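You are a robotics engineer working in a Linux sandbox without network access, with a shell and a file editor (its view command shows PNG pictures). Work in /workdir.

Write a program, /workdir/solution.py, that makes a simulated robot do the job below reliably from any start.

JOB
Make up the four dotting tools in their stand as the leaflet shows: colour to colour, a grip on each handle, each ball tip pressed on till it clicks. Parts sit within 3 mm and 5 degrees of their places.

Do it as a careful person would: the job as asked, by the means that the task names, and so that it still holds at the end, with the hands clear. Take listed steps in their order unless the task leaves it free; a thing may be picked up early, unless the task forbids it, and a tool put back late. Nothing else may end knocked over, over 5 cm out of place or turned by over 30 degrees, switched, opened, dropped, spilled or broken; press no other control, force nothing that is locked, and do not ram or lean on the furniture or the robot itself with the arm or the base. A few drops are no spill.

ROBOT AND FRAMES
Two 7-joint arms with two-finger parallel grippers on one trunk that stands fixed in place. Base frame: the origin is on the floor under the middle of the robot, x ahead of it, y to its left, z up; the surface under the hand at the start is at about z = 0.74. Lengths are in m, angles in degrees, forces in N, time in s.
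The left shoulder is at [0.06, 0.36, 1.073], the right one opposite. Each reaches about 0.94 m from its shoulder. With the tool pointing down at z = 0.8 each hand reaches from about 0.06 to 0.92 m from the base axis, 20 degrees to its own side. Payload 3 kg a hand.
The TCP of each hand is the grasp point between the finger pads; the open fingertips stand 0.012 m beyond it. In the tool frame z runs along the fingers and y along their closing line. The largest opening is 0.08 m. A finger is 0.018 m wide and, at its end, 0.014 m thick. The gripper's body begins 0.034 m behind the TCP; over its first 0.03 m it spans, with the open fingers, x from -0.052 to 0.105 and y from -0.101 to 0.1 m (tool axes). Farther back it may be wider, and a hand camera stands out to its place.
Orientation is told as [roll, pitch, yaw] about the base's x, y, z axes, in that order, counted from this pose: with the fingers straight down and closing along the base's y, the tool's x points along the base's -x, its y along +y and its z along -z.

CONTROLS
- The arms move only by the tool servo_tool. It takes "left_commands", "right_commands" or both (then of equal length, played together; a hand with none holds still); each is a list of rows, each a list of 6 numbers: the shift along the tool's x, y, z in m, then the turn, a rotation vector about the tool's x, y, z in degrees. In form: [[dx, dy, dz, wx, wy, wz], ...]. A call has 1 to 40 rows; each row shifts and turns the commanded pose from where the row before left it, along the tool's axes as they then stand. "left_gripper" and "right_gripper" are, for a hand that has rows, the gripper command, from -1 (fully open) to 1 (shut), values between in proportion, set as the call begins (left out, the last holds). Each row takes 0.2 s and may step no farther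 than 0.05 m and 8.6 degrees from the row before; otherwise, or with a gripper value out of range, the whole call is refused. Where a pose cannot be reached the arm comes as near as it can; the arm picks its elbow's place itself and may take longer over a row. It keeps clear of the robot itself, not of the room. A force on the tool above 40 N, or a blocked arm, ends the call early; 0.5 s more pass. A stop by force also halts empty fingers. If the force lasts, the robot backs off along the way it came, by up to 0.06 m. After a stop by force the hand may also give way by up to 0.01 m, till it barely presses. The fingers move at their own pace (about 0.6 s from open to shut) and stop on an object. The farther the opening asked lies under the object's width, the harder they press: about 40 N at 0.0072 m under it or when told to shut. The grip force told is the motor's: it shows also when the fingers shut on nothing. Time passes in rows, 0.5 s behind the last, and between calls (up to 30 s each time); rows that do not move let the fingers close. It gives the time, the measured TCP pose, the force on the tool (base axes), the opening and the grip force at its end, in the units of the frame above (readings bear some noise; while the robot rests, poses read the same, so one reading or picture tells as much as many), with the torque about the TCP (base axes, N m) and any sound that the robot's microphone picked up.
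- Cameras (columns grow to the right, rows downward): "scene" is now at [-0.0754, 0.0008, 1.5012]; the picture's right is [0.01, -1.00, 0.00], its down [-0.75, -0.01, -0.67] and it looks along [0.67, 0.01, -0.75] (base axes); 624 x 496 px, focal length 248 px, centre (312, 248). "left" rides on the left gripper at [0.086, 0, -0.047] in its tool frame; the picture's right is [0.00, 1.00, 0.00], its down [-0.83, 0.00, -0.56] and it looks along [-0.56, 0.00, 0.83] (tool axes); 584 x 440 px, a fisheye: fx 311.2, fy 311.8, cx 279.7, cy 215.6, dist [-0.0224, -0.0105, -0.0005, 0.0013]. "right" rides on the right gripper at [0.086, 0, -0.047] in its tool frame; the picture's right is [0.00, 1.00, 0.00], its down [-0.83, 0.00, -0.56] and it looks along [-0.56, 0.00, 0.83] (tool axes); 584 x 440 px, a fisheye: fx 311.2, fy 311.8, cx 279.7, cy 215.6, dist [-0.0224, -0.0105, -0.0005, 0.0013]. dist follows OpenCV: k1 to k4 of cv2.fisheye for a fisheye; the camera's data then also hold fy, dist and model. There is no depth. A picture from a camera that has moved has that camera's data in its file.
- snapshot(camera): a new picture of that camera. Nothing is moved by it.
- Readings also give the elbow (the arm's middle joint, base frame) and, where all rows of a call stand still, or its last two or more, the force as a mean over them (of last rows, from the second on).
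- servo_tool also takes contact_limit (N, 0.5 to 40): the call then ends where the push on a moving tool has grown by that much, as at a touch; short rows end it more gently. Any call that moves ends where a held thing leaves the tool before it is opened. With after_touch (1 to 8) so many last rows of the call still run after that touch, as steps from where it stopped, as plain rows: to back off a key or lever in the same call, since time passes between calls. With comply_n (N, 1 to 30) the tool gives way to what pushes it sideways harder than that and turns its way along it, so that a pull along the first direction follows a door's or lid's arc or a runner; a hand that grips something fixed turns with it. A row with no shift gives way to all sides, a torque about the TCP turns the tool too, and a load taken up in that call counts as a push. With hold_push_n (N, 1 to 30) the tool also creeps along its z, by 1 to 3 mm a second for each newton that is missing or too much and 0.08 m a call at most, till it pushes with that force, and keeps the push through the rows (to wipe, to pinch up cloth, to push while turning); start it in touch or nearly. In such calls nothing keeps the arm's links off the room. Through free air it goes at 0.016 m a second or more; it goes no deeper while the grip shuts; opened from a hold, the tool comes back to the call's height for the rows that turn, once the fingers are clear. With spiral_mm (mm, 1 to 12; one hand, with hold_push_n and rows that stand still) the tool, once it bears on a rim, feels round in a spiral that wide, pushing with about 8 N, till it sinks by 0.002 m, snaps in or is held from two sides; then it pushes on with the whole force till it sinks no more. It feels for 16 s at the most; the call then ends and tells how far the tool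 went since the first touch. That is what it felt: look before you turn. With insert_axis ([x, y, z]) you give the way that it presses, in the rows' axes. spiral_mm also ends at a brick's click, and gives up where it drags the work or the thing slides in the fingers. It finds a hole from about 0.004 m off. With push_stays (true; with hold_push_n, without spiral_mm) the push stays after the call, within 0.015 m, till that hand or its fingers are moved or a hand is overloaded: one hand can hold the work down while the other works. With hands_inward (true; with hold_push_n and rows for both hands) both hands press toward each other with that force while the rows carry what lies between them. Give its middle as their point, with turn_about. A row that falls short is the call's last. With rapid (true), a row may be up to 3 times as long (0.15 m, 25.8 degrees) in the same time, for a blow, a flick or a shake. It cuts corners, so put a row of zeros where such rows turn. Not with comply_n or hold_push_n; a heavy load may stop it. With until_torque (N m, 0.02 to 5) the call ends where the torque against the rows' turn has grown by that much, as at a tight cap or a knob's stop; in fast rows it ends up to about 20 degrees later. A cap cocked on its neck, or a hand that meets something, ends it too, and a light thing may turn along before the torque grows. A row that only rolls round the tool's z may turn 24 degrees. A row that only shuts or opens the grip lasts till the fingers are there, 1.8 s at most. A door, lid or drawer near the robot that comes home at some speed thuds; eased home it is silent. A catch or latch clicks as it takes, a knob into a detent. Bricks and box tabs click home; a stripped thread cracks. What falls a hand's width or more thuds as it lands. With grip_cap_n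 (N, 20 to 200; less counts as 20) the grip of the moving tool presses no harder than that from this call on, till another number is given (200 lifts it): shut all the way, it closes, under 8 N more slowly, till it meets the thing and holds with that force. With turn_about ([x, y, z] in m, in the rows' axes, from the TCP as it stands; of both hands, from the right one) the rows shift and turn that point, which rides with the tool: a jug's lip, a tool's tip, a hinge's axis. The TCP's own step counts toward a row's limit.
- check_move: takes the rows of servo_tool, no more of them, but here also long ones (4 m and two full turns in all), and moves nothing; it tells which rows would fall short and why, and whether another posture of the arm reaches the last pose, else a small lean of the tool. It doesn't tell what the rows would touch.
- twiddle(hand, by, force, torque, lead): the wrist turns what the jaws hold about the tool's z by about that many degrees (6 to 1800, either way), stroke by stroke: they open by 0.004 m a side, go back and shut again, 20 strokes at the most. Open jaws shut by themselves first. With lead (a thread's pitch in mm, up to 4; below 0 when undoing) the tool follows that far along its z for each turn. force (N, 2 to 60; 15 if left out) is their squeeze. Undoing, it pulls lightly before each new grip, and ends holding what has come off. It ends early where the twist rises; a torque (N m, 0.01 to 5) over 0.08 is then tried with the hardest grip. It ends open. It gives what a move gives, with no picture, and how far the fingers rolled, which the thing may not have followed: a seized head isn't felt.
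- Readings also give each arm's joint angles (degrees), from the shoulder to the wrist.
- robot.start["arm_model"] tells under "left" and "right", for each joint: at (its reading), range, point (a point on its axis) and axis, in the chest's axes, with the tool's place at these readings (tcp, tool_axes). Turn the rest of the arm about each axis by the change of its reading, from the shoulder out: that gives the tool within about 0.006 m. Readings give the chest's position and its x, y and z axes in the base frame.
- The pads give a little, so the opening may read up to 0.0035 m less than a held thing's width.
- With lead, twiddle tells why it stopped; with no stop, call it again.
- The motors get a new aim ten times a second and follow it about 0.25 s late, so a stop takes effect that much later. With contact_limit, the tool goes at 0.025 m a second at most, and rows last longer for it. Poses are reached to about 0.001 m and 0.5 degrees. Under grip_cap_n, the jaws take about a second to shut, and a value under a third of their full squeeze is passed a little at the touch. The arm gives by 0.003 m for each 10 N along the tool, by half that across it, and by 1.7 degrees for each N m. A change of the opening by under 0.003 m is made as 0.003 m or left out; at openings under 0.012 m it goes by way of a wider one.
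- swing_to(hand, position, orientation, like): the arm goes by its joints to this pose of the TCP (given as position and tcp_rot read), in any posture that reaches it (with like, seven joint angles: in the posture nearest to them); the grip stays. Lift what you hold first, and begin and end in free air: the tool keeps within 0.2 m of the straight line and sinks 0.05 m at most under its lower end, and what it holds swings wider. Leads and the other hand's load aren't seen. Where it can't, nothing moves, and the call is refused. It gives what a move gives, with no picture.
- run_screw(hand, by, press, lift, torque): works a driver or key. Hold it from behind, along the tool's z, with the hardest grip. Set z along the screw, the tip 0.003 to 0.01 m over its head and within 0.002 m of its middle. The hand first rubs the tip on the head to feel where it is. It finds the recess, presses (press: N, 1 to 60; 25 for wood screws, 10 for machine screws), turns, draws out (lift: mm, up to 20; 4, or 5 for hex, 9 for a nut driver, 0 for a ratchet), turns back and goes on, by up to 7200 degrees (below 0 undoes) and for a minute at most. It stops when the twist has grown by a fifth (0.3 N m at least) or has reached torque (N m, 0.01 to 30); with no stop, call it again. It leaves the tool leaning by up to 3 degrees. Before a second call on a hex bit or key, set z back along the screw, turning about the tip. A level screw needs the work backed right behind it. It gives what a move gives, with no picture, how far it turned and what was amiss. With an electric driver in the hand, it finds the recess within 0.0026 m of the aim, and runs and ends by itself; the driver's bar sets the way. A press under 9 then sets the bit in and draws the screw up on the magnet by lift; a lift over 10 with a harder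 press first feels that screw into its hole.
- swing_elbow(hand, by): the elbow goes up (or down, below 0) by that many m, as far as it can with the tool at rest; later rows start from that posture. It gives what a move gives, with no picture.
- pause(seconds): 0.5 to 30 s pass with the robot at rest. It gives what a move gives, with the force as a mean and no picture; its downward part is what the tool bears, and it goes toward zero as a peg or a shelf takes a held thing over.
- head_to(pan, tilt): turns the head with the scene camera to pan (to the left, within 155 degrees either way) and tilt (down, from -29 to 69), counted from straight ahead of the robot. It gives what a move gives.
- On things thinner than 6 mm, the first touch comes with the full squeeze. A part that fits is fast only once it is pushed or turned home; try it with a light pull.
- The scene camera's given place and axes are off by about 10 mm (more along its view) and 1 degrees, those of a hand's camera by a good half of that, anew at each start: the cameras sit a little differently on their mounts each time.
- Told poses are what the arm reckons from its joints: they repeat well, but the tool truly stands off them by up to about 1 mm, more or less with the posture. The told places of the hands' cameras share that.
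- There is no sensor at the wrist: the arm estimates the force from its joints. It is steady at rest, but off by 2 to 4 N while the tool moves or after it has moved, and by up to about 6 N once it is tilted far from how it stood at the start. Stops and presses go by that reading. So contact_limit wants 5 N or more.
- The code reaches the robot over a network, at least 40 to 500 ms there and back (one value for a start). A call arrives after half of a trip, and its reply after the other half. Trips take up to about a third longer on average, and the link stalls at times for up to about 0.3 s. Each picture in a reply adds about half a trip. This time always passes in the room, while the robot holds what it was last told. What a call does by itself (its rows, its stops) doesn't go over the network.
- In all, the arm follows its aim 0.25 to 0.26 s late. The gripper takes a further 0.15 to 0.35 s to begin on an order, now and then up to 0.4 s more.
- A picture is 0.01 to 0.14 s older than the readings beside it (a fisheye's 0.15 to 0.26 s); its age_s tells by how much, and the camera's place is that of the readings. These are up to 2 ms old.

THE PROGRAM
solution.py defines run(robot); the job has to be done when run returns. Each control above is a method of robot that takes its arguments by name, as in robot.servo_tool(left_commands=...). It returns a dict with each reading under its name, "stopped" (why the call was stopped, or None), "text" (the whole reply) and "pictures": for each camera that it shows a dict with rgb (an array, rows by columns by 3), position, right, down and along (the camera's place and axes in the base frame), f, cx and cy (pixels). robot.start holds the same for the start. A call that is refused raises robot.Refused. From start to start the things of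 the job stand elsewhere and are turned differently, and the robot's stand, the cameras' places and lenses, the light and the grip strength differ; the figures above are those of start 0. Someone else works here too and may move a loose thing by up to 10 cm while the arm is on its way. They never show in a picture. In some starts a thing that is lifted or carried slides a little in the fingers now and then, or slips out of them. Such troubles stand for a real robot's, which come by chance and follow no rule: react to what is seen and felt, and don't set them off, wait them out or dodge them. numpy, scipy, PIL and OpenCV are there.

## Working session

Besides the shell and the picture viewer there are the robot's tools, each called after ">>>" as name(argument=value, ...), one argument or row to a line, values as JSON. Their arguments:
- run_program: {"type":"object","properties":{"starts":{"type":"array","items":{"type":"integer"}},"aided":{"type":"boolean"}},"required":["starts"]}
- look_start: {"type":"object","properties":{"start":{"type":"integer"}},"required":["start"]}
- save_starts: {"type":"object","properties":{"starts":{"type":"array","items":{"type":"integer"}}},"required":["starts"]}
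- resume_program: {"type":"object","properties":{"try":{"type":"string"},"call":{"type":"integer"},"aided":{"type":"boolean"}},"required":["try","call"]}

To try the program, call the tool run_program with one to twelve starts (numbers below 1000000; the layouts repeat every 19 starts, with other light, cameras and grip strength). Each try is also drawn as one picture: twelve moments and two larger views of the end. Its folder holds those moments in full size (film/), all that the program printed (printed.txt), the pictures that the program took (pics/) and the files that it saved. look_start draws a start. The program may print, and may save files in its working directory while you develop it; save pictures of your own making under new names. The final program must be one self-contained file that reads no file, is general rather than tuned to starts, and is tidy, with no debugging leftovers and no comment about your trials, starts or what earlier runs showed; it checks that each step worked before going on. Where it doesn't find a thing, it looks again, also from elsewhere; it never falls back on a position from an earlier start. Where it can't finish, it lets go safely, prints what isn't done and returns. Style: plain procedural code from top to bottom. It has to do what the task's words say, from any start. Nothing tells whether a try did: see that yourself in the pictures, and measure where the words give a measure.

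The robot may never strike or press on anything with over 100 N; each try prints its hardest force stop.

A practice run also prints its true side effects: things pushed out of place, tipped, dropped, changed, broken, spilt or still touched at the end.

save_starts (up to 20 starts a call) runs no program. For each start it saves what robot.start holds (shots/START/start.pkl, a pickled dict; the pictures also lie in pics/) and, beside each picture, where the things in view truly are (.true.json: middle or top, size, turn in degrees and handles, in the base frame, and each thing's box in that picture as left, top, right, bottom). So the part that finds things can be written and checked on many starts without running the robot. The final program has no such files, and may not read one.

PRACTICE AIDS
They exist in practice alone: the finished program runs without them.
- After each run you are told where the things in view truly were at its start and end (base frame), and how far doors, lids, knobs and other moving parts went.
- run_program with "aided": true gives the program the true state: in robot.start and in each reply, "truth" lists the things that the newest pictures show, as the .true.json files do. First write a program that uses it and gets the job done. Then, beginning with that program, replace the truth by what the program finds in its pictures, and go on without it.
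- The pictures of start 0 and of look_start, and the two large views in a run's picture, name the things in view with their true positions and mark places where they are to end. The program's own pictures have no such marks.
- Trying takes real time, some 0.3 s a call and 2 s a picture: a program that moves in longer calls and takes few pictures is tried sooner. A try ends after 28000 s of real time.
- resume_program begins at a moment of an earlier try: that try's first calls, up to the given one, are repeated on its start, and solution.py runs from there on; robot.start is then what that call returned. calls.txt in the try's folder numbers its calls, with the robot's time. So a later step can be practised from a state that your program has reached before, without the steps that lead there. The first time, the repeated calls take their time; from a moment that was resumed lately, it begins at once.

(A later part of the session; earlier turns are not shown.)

View /workdir/pics/all_scene.png

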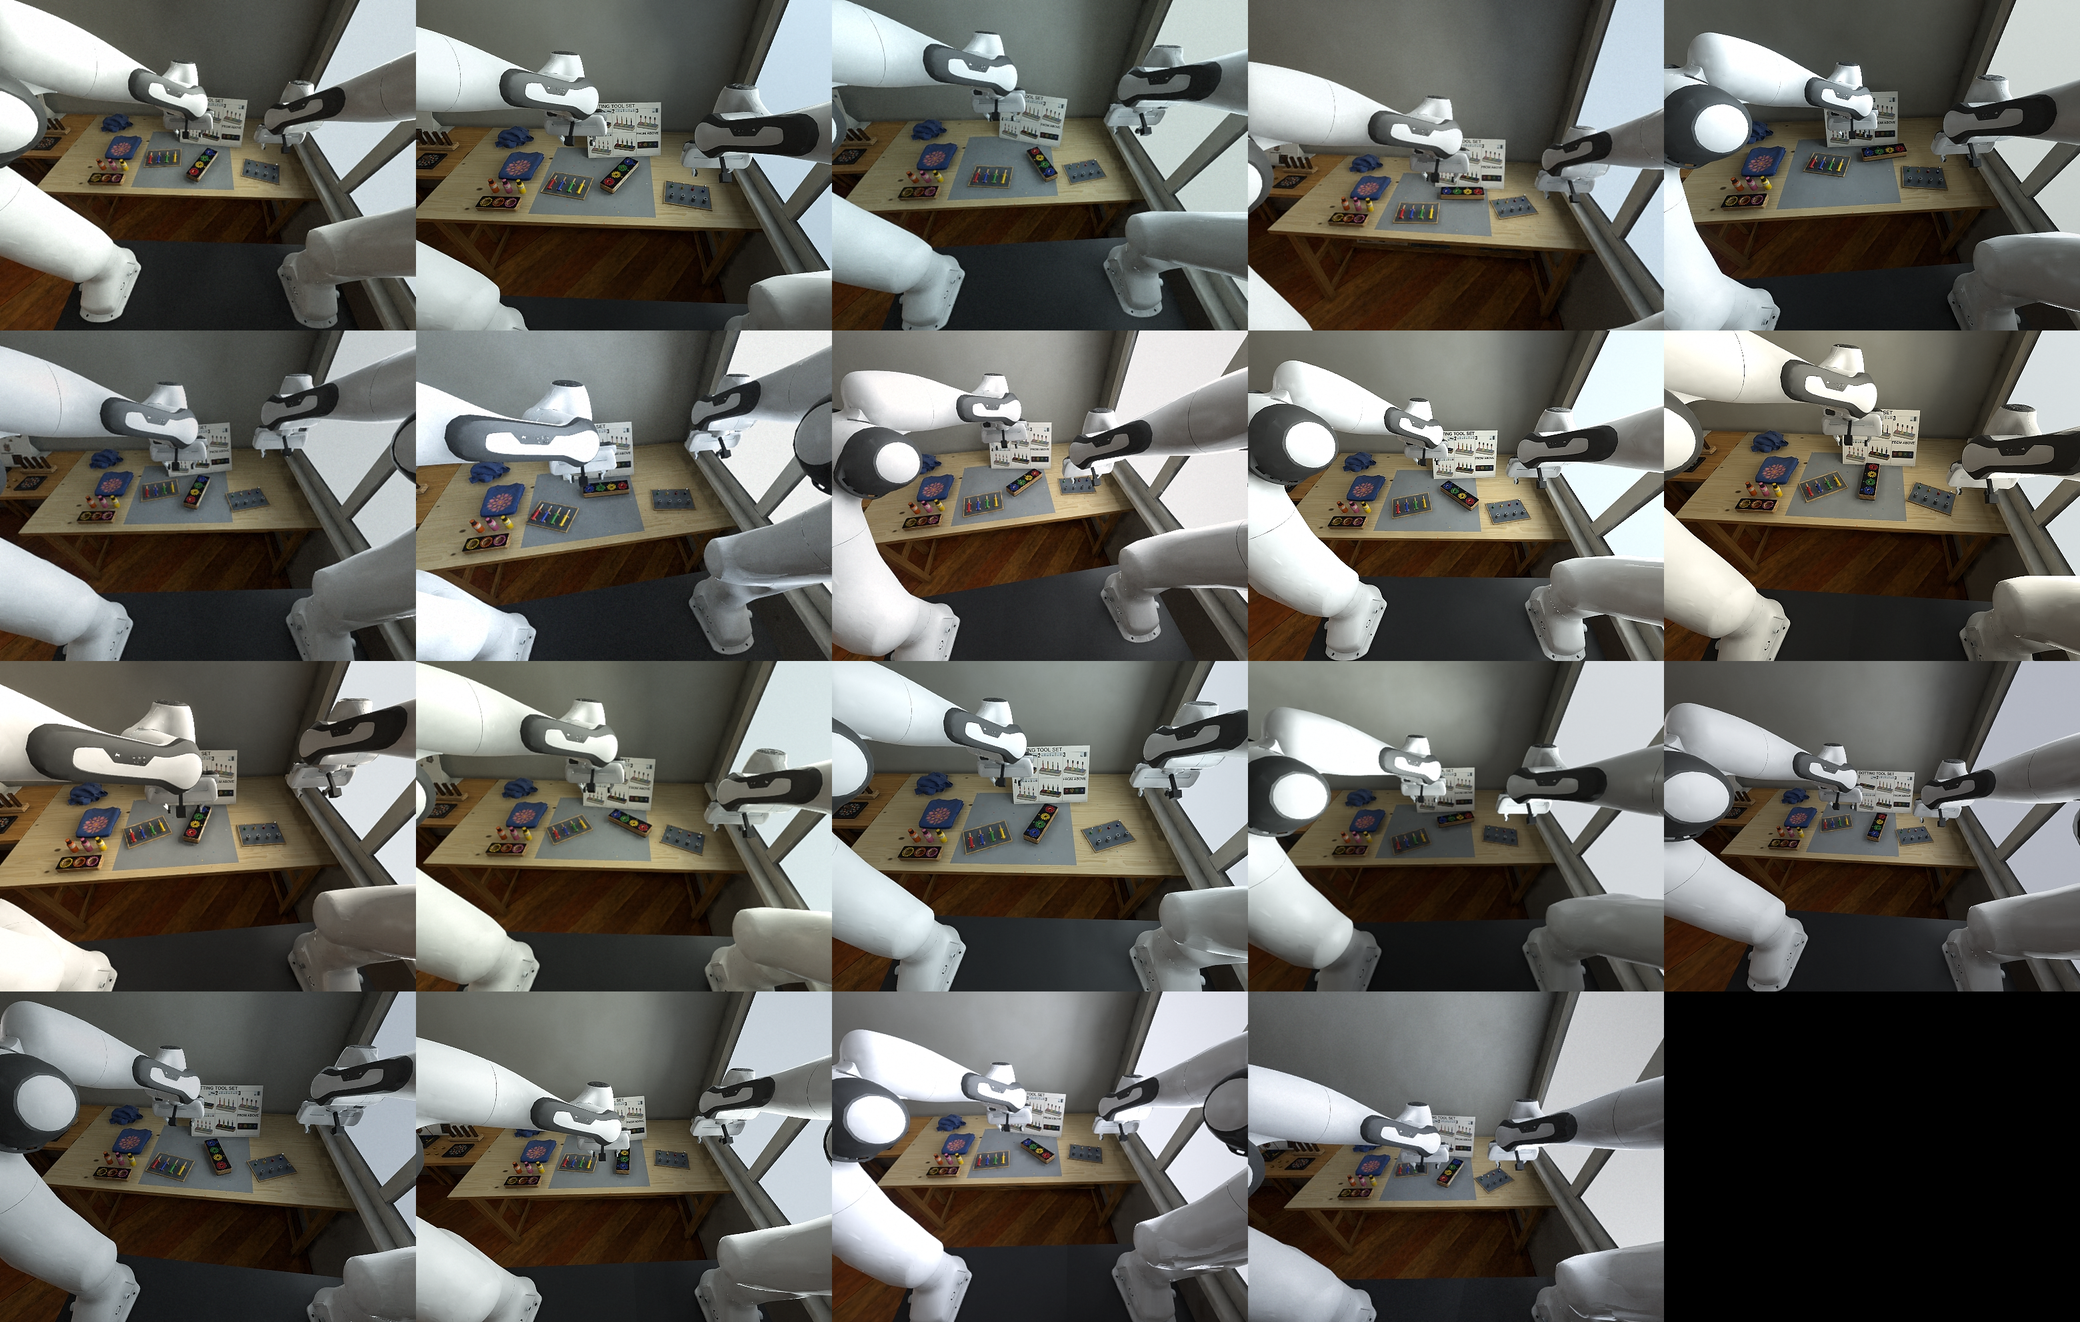

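View /workdir/pics/all_left.png

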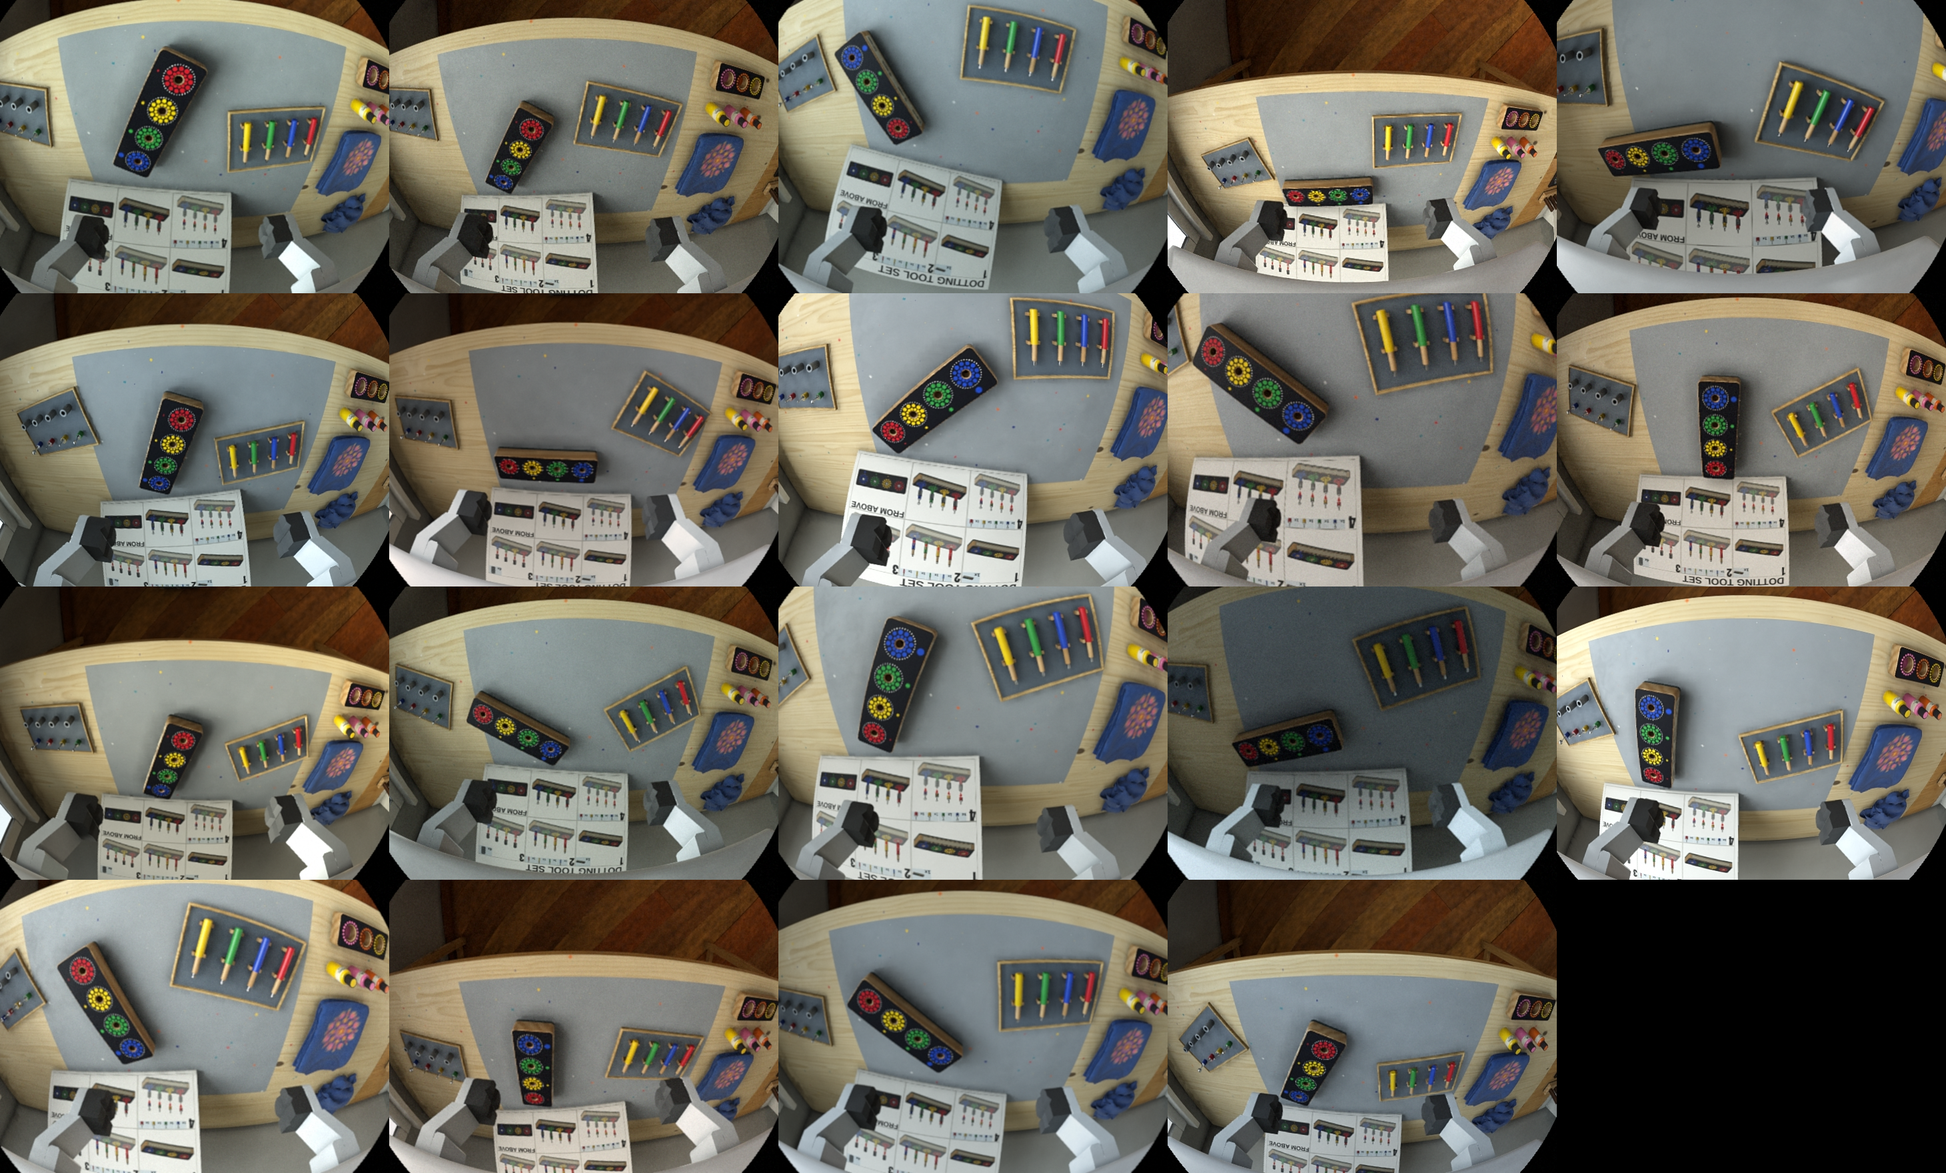

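```bash
cd /workdir; cat > lib0.py <<'E'
import numpy as np, cv2, json, pickle
from scipy.spatial.transform import Rotation as Rot
R0=np.diag([-1.,1.,-1.])
def rpy2R(a): return Rot.from_euler('xyz',a,degrees=True).as_matrix()@R0
def R2rpy(R): return Rot.from_matrix(R@R0).as_euler('xyz',degrees=True)
S={}
def pose(h):
    r=S['r']; return np.array(r[h+'_position']), rpy2R(r[h+'_tcp_rot'])
def rows_to(p0,Ra,p1,Rb,step=0.04,ang=7.5):
    rv=Rot.from_matrix(Ra.T@Rb).as_rotvec()
    n=int(max(1,np.ceil(np.linalg.norm(p1-p0)/step),np.ceil(np.degrees(np.linalg.norm(rv))/ang)))
    rows=[];R=Ra
    for i in range(n):
        rows.append(list(map(float,R.T@(p1-p0)/n))+list(map(float,np.degrees(rv)/n)))
        R=R@Rot.from_rotvec(rv/n).as_matrix()
    return rows
def go(robot,h,p,R=None,grip=None,step=0.04,**kw):
    p0,Ra=pose(h)
    if R is None: R=Ra
    rows=rows_to(p0,Ra,np.array(p,float),R,step)
    for i in range(0,len(rows),40):
        a={h+'_commands':rows[i:i+40]}
        if grip is not None: a[h+'_gripper']=grip
        S['r']=robot.servo_tool(**a,**kw)
    p2,R2=pose(h)
    print('go',h,np.round(p,4),'err',np.round((p2-p)*1000,1),np.round(np.degrees(Rot.from_matrix(R2@R.T).as_rotvec()),2),S['r']['stopped'],S['r'][h+'_joint angles'],list(S['r']['pictures']))
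    return S['r']
def truth(r,name): return [t for t in r['truth'] if t['name']==name]
E
cat > body.py <<'E'
def run(robot):
    S['r']=robot.start
    T=robot.start['truth']
    print(T)
    print([m for m in dir(robot) if not m.startswith('_')])
    r=go(robot,'left',[0.62,0.0,0.97],rpy2R([0,-35,0]))
    print(r['text'])
    print({k:v for k,v in r.items() if k not in('pictures','text')})
    r=robot.snapshot(camera='left'); print(r['text']); print(r.keys())
    go(robot,'left',[0.72,0.08,0.92],rpy2R([0,-35,0]));robot.snapshot(camera='left')
    go(robot,'left',[0.72,-0.08,0.92],rpy2R([0,-35,0]));robot.snapshot(camera='left')
    go(robot,'left',[0.76,0.0,0.97],rpy2R([0,-35,0]));robot.snapshot(camera='left')
    go(robot,'left',[0.60,0.046,0.86],rpy2R([0,0,0]));robot.snapshot(camera='left')
    go(robot,'left',[0.60,0.046,0.81],rpy2R([0,0,0]));robot.snapshot(camera='left')
    go(robot,'left',[0.66,0.298,0.86],rpy2R([0,0,0]));robot.snapshot(camera='left')
    go(robot,'left',[0.68,0.298,0.80],rpy2R([0,0,0]));robot.snapshot(camera='left')
    go(robot,'left',[0.66,0.298,0.80],rpy2R([0,0,-80]));robot.snapshot(camera='left')
    go(robot,'right',[0.57,-0.3,0.86],rpy2R([0,0,-15]));robot.snapshot(camera='right')
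    go(robot,'right',[0.60,-0.3,0.815],rpy2R([0,0,-15]));robot.snapshot(camera='right')
    go(robot,'right',[0.55,-0.3,0.815],rpy2R([0,0,-15]));robot.snapshot(camera='right')
E
cat lib0.py body.py > solution.py
```

```text
(no output)
```

>>> run_program(
  starts=[0],
  aided=true,
)

```text
start 0: the program ran to its end; ended at 20 s after 24 calls; force stops 0; side effects: none; picture: runs/003_start0/film.png
truly, at the start (base frame, m): tool stand middle [0.604, 0.046, 0.759], turned -28.0 degrees; red tool handle middle [0.648, 0.373, 0.758], turned 96.0 degrees; grey finger grip middle [0.56, -0.218, 0.76], turned -105.0 degrees; yellow tool handle middle [0.663, 0.224, 0.758], turned 96.0 degrees; grey finger grip middle [0.547, -0.267, 0.76], turned -105.0 degrees; green tool handle middle [0.658, 0.273, 0.758], turned 96.0 degrees; grey finger grip middle [0.534, -0.315, 0.76], turned -105.0 degrees; blue tool handle middle [0.653, 0.323, 0.758], turned 96.0 degrees; grey finger grip middle [0.52, -0.363, 0.76], turned -105.0 degrees; red ball tip middle [0.601, -0.333, 0.763], turned 75.0 degrees; yellow ball tip middle [0.614, -0.285, 0.764], turned 75.0 degrees; green ball tip middle [0.627, -0.237, 0.766], turned 75.0 degrees; blue ball tip middle [0.588, -0.382, 0.768], turned 75.0 degrees; tip tray middle [0.574, -0.3, 0.745], turned -105.0 degrees; handle tray middle [0.66, 0.298, 0.749], turned -84.0 degrees; leaflet middle [0.891, -0.004, 0.873], turned -96.0 degrees
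truly, at the end (base frame, m): tool stand middle [0.604, 0.046, 0.759], turned -28.0 degrees; red tool handle middle [0.648, 0.373, 0.758], turned 96.0 degrees; grey finger grip middle [0.56, -0.218, 0.76], turned -105.0 degrees; yellow tool handle middle [0.663, 0.224, 0.758], turned 96.0 degrees; grey finger grip middle [0.547, -0.267, 0.76], turned -105.0 degrees; green tool handle middle [0.658, 0.273, 0.758], turned 96.0 degrees; grey finger grip middle [0.534, -0.315, 0.76], turned -105.0 degrees; blue tool handle middle [0.653, 0.323, 0.758], turned 96.0 degrees; grey finger grip middle [0.52, -0.363, 0.76], turned -105.0 degrees; red ball tip middle [0.601, -0.333, 0.763], turned 75.0 degrees; yellow ball tip middle [0.614, -0.285, 0.764], turned 75.0 degrees; green ball tip middle [0.627, -0.237, 0.766], turned 75.0 degrees; blue ball tip middle [0.588, -0.382, 0.768], turned 75.0 degrees; handle tray middle [0.66, 0.298, 0.749], turned -84.0 degrees; tip tray middle [0.574, -0.3, 0.745], turned -105.0 degrees; yellow fabric paint middle [0.56, 0.5, 0.779], turned -60.0 degrees
re': [0.52, -0.363, 0.76], 'size': [0.018, 0.018, 0.029], 'yaw': -105.0, 'tilt': 0, 'foot_top_z': [0.745, 0.774]}, {'name': 'red ball tip', 'centre': [0.601, -0.333, 0.763], 'size': [0.014, 0.014, 0.037], 'yaw': 75.0, 'tilt': 0, 'foot_top_z': [0.745, 0.782]}, {'name': 'yellow ball tip', 'centre': [0.614, -0.285, 0.764], 'size': [0.014, 0.014, 0.039], 'yaw': 75.0, 'tilt': 0, 'foot_top_z': [0.745, 0.784]}, {'name': 'green ball tip', 'centre': [0.627, -0.237, 0.766], 'size': [0.014, 0.014, 0.042], 'yaw': 75.0, 'tilt': 0, 'foot_top_z': [0.745, 0.787]}, {'name': 'blue ball tip', 'centre': [0.588, -0.382, 0.768], 'size': [0.014, 0.014, 0.046], 'yaw': 75.0, 'tilt': 0, 'foot_top_z': [0.745, 0.791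]}, {'name': 'tip tray', 'centre': [0.574, -0.3, 0.745], 'size': [0.22, 0.15, 0.011], 'yaw': -105.0, 'tilt': 0, 'foot_top_z': [0.74, 0.751]}, {'name': 'leaflet', 'centre': [0.891, -0.004, 0.873], 'size': [0.42, 0.193, 0.265], 'yaw': -96.0, 'tilt': 0, 'foot_top_z': [0.74, 1.005]}, {'name': 'handle tray', 'centre': [0.66, 0.298, 0.749], 'size': [0.22, 0.15, 0.019], 'yaw': -84.0, 'tilt': 0, 'foot_top_z': [0.74, 0.759]}]}
taken
dict_keys(['stopped', 'text', 'taken', 'truth', 'pictures'])
go left [0.72 0.08 0.92] err [ 0.3 -1.1  0.2] [-0.25 -0.1  -0.27] None [23.9, 31.1, -3.3, 107.1, -50.1, 13.4, 67.7] []
go left [ 0.72 -0.08  0.92] err [0.5 0.9 0.6] [ 0.  -0.   0.1] None [34.3, 43.1, 0.5, 85.6, -44.0, 28.5, 69.7] []
go left [0.76 0.   0.97] err [-0.1 -0.9 -0.1] [-0.08 -0.    0.04] None [25.7, 37.2, 2.7, 89.3, -39.7, 27.1, 59.0] []
go left [0.6   0.046 0.86 ] err [ 1.   0.5 -0.3] [ 0.1 -0.3  0.1] None [10.9, 31.2, 20.2, 110.3, -16.3, 41.0, 40.9] []
go left [0.6   0.046 0.81 ] err [-1.5 -1.3 -0.4] [ 0.2 -0.1  0.1] None [12.8, 36.7, 18.0, 109.6, -18.5, 36.4, 42.5] []
go left [0.66  0.298 0.86 ] err [ 1.9  0.9 -0.5] [-0.1  0.2 -0.1] None [-11.7, 28.1, 18.0, 114.9, -13.1, 39.2, 14.4] []
go left [0.68  0.298 0.8  ] err [-0.4  0.9  0.5] [ 0.   0.2 -0.1] None [-9.3, 37.2, 15.1, 109.7, -15.8, 35.3, 15.8] []
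go left [0.66  0.298 0.8  ] err [0.6 0.  0.1] [-0.26 -0.25 -0.2 ] None [-24.5, 38.9, 30.3, 113.3, -32.0, 36.0, -53.5] []
go right [ 0.57 -0.3   0.86] err [-0.2  0.1  0.3] [-0.1   0.03  0.1 ] None [3.9, 14.9, 2.7, 134.9, -1.5, 30.3, 22.7] []
go right [ 0.6   -0.3    0.815] err [ 0.1  0.2 -0.5] [-0.1   0.03  0.2 ] None [4.1, 24.7, 2.1, 128.1, -2.1, 27.2, 22.7] []
go right [ 0.55  -0.3    0.815] err [-0.2 -0.3 -0.1] [ 0.46 -0.23 -0.4 ] None [4.0, 19.1, 2.7, 138.5, -1.2, 22.2, 23.0] []
```

```bash
cd /workdir; ls runs/003_start0 runs/003_start0/pics; cat runs/003_start0/calls.txt | cut -c1-200; cut -c1-1500 runs/003_start0/printed.txt | sed -n 2,26p
```

```text
runs/003_start0:
calls.txt
film
film.png
pics
printed.txt
solution.py

runs/003_start0/pics:
000_left.json
000_left.png
000_right.json
000_right.png
000_scene.json
000_scene.png
002_left.json
002_left.png
004_left.json
004_left.png
006_left.json
006_left.png
009_left.json
009_left.png
011_left.json
011_left.png
013_left.json
013_left.png
015_left.json
015_left.png
018_left.json
018_left.png
020_left.json
020_left.png
023_right.json
023_right.png
025_right.json
025_right.png
027_right.json
027_right.png
1 1.7 s servo_tool
2 1.8 s snapshot
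3 3.1 s servo_tool
4 3.2 s snapshot
5 4.8 s servo_tool
6 4.8 s snapshot
7 6.7 s servo_tool
8 6.8 s snapshot
9 8.3 s servo_tool
10 8.4 s snapshot
11 9.5 s servo_tool
12 9.6 s snapshot
13 11.7 s servo_tool
14 11.7 s snapshot
15 13.4 s servo_tool
16 13.5 s snapshot
17 16.3 s servo_tool
18 16.3 s snapshot
19 17.7 s servo_tool
20 17.7 s snapshot
21 18.7 s servo_tool
22 18.8 s snapshot
23 19.7 s servo_tool
24 19.8 s snapshot
['Refused', 'start']
go left [0.62 0.   0.97] err [-0.2 -0.5 -0.6] [0.16 0.2  0.01] None [33.9, 18.7, -1.2, 116.8, -52.5, 22.6, 78.2] []
t: 1.7
left_position: [0.6198, -0.0005, 0.9694]
left_tcp_rot: [0.2, -34.8, -0.1]
left_contact_force: [2.1, -0.7, -1.1]
left_wrist_torque: [0.22, 0.08, -0.06]
left_grip_width: 0.0801
left_gripper_force: 0.1
left_joint angles: [33.9, 18.7, -1.2, 116.8, -52.5, 22.6, 78.2]
left_elbow: [0.21, 0.261, 1.3461]
right_position: [0.5063, -0.2843, 0.9927]
right_tcp_rot: [0.0, -0.1, 0.0]
right_contact_force: [-0.4, -0.5, 0.7]
right_wrist_torque: [0.07, -0.11, -0.02]
right_grip_width: 0.0801
right_gripper_force: 0.0
right_joint angles: [5.2, -10.1, 4.4, 142.7, 1.1, 47.4, 8.8]
right_elbow: [0.085, -0.3511, 1.3989]
left joints allow a turn about the tool's z of: [290.0, -120.0]
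chest position: [0.0, -0.0003, 1.0732]
chest axes: [[1.0, -0.0001, -0.0001], [0.0001, 1.0, 0.0002], [0.0001, -0.0002, 1.0]]
head pan, tilt: [0.6, 48.3]
{'stopped': None, 't': 1.7, 'left_position': [0.6198, -0.0005, 0.9694], 'left_tcp_rot': [0.2, -34.8, -0.1], 'left_contact_force': [2.1, -0.7, -1.1], 'left_wrist_torque': [0.22, 0.08, -0.06], 'left_grip_width': 0.0801, 'left_gripper_force': 0.1, 'left_joint angles': [33.9, 18.7, -1.2, 116.8, -52.5, 22.6, 78.2], 'left_elbow': [0.21, 0.261, 1.3461], 'right_position': [0.5063, -0.2843, 0.9927], 'right_tcp_rot': [0.0, -0.1, 0.0], 'right_contact_force': [-0.4, -0.5, 0.7], 'right_wrist_torque': [0.07, -0.11, -0.02], 'right_grip_width': 0.0801, 'right_gripper_force': 0.0, 'right_joint angles': [5.2, -10.1, 4.4, 142.7, 1.1, 47.4, 8.8], 'right_elbow': [0.085, -0.3511, 1.3989], "left joints allow a turn about the tool's z of": [290.0, -120.0], 'chest position': [0.0, -0.0003, 1.0732], 'chest axes': [[1.0, -0.0001, -0.0001], [0.0001, 1.0, 0.0002], [0.0001, -0.0002, 1.0]], 'head pan, tilt': [0.6, 48.3], 'truth': [{'name': 'tool stand', 'centre': [0.604, 0.046, 0.759], 'size': [0.25, 0.08, 0.038], 'yaw': -28.0, 'tilt': 0, 'foot_top_z': [0.74, 0.778]}, {'name': 'red tool handle', 'centre': [0.648, 0.373, 0.758], 'size': [0.013, 0.013, 0.101], 'yaw': 96.0, 'tilt': 90, 'foot_top_z': [0.751, 0.765]}, {'name': 'grey finger grip', 'centre': [0.56, -0.218, 0.76], 'size': [0.018, 0.018, 0.029], 'yaw': -105.0, 'tilt': 0, 'foot_top_z': [0.745, 0.774]}, {'name': 'yellow tool handle', 'centre': [0.663, 0.224, 0.758], 'size': [0.013, 0.013, 0.101], 'yaw': 96.0, 'tilt': 90, 'foot_top_z': [0.751, 0.766]}
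taken
```

View /workdir/runs/003_start0/film.png

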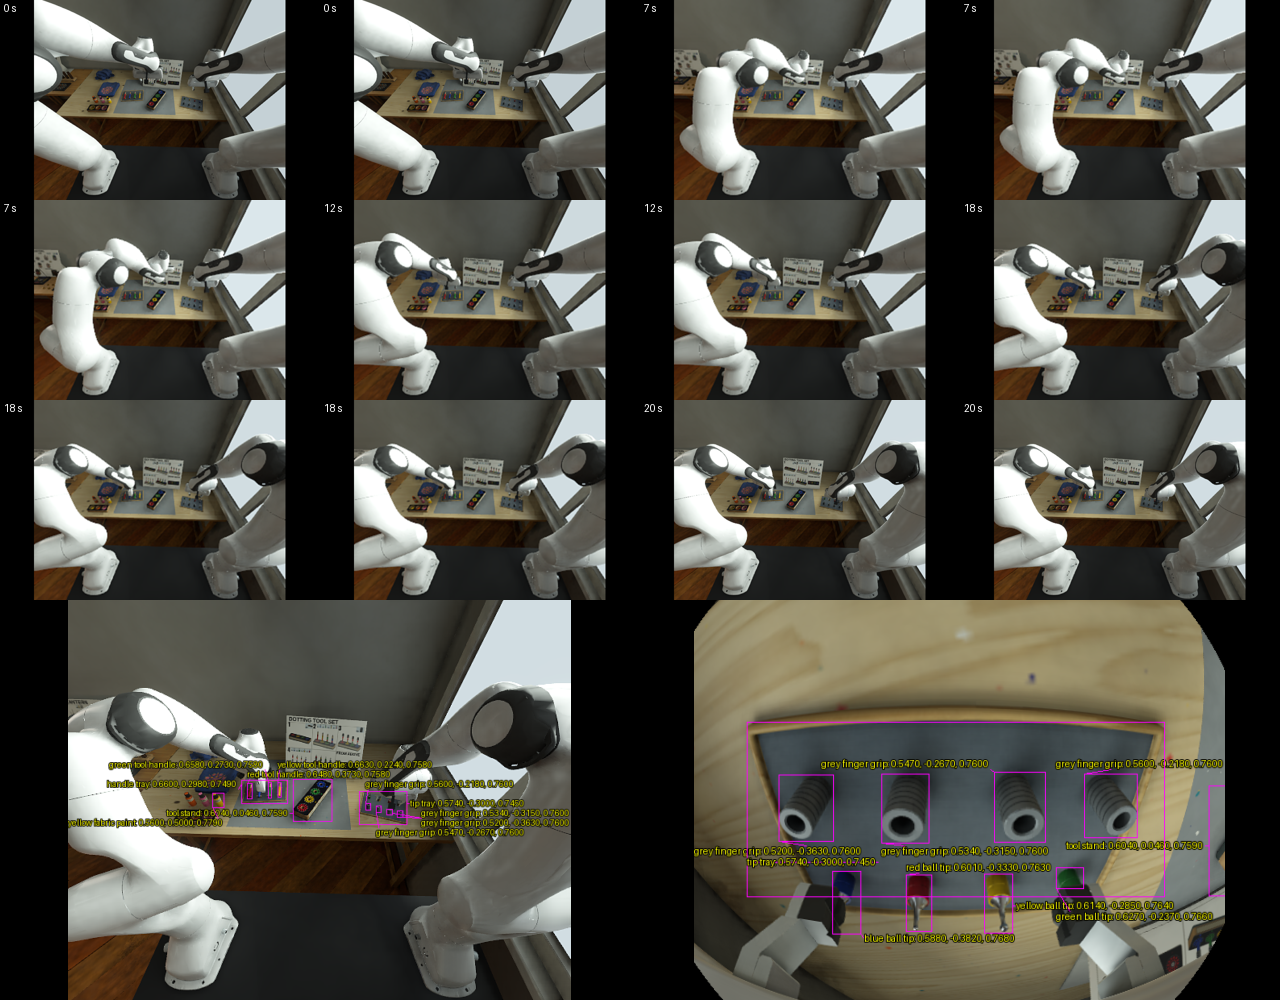

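```bash
cd /workdir; cat > mont.py <<'E'
import sys
from PIL import Image, ImageDraw
def mont(files,out,cols=2,scale=1.0,rot=False,crop=None):
    ims=[]
    for f in files:
        im=Image.open(f).convert('RGB')
        if crop: im=im.crop(crop)
        if rot: im=im.rotate(180)
        im=im.resize((int(im.width*scale),int(im.height*scale)),Image.BICUBIC)
        ImageDraw.Draw(im).text((3,3),f.split('/')[1][:14]+' '+f.split('/')[-1] if '/' in f else f,fill=(255,255,0))
        ims.append(im)
    w=max(i.width for i in ims);h=max(i.height for i in ims)
    M=Image.new('RGB',(w*cols,h*((len(ims)+cols-1)//cols)))
    for i,im in enumerate(ims): M.paste(im,((i%cols)*w,(i//cols)*h))
    M.save(out)
if __name__=='__main__':
    import argparse
    a=argparse.ArgumentParser();a.add_argument('out');a.add_argument('files',nargs='+');a.add_argument('-c',type=int,default=2);a.add_argument('-s',type=float,default=1);a.add_argument('-r',action='store_true');a.add_argument('--crop')
    a=a.parse_args()
    mont(a.files,a.out,a.c,a.s,a.r,tuple(map(int,a.crop.split(','))) if a.crop else None)
E
P=runs/003_start0/pics
python3 mont.py pics/a.png $P/002_left.png $P/004_left.png $P/006_left.png $P/009_left.png -r -s 1.7
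python3 mont.py pics/b.png $P/013_left.png $P/018_left.png $P/020_left.png $P/025_right.png -r -s 1.7
```

```text
(no output)
```

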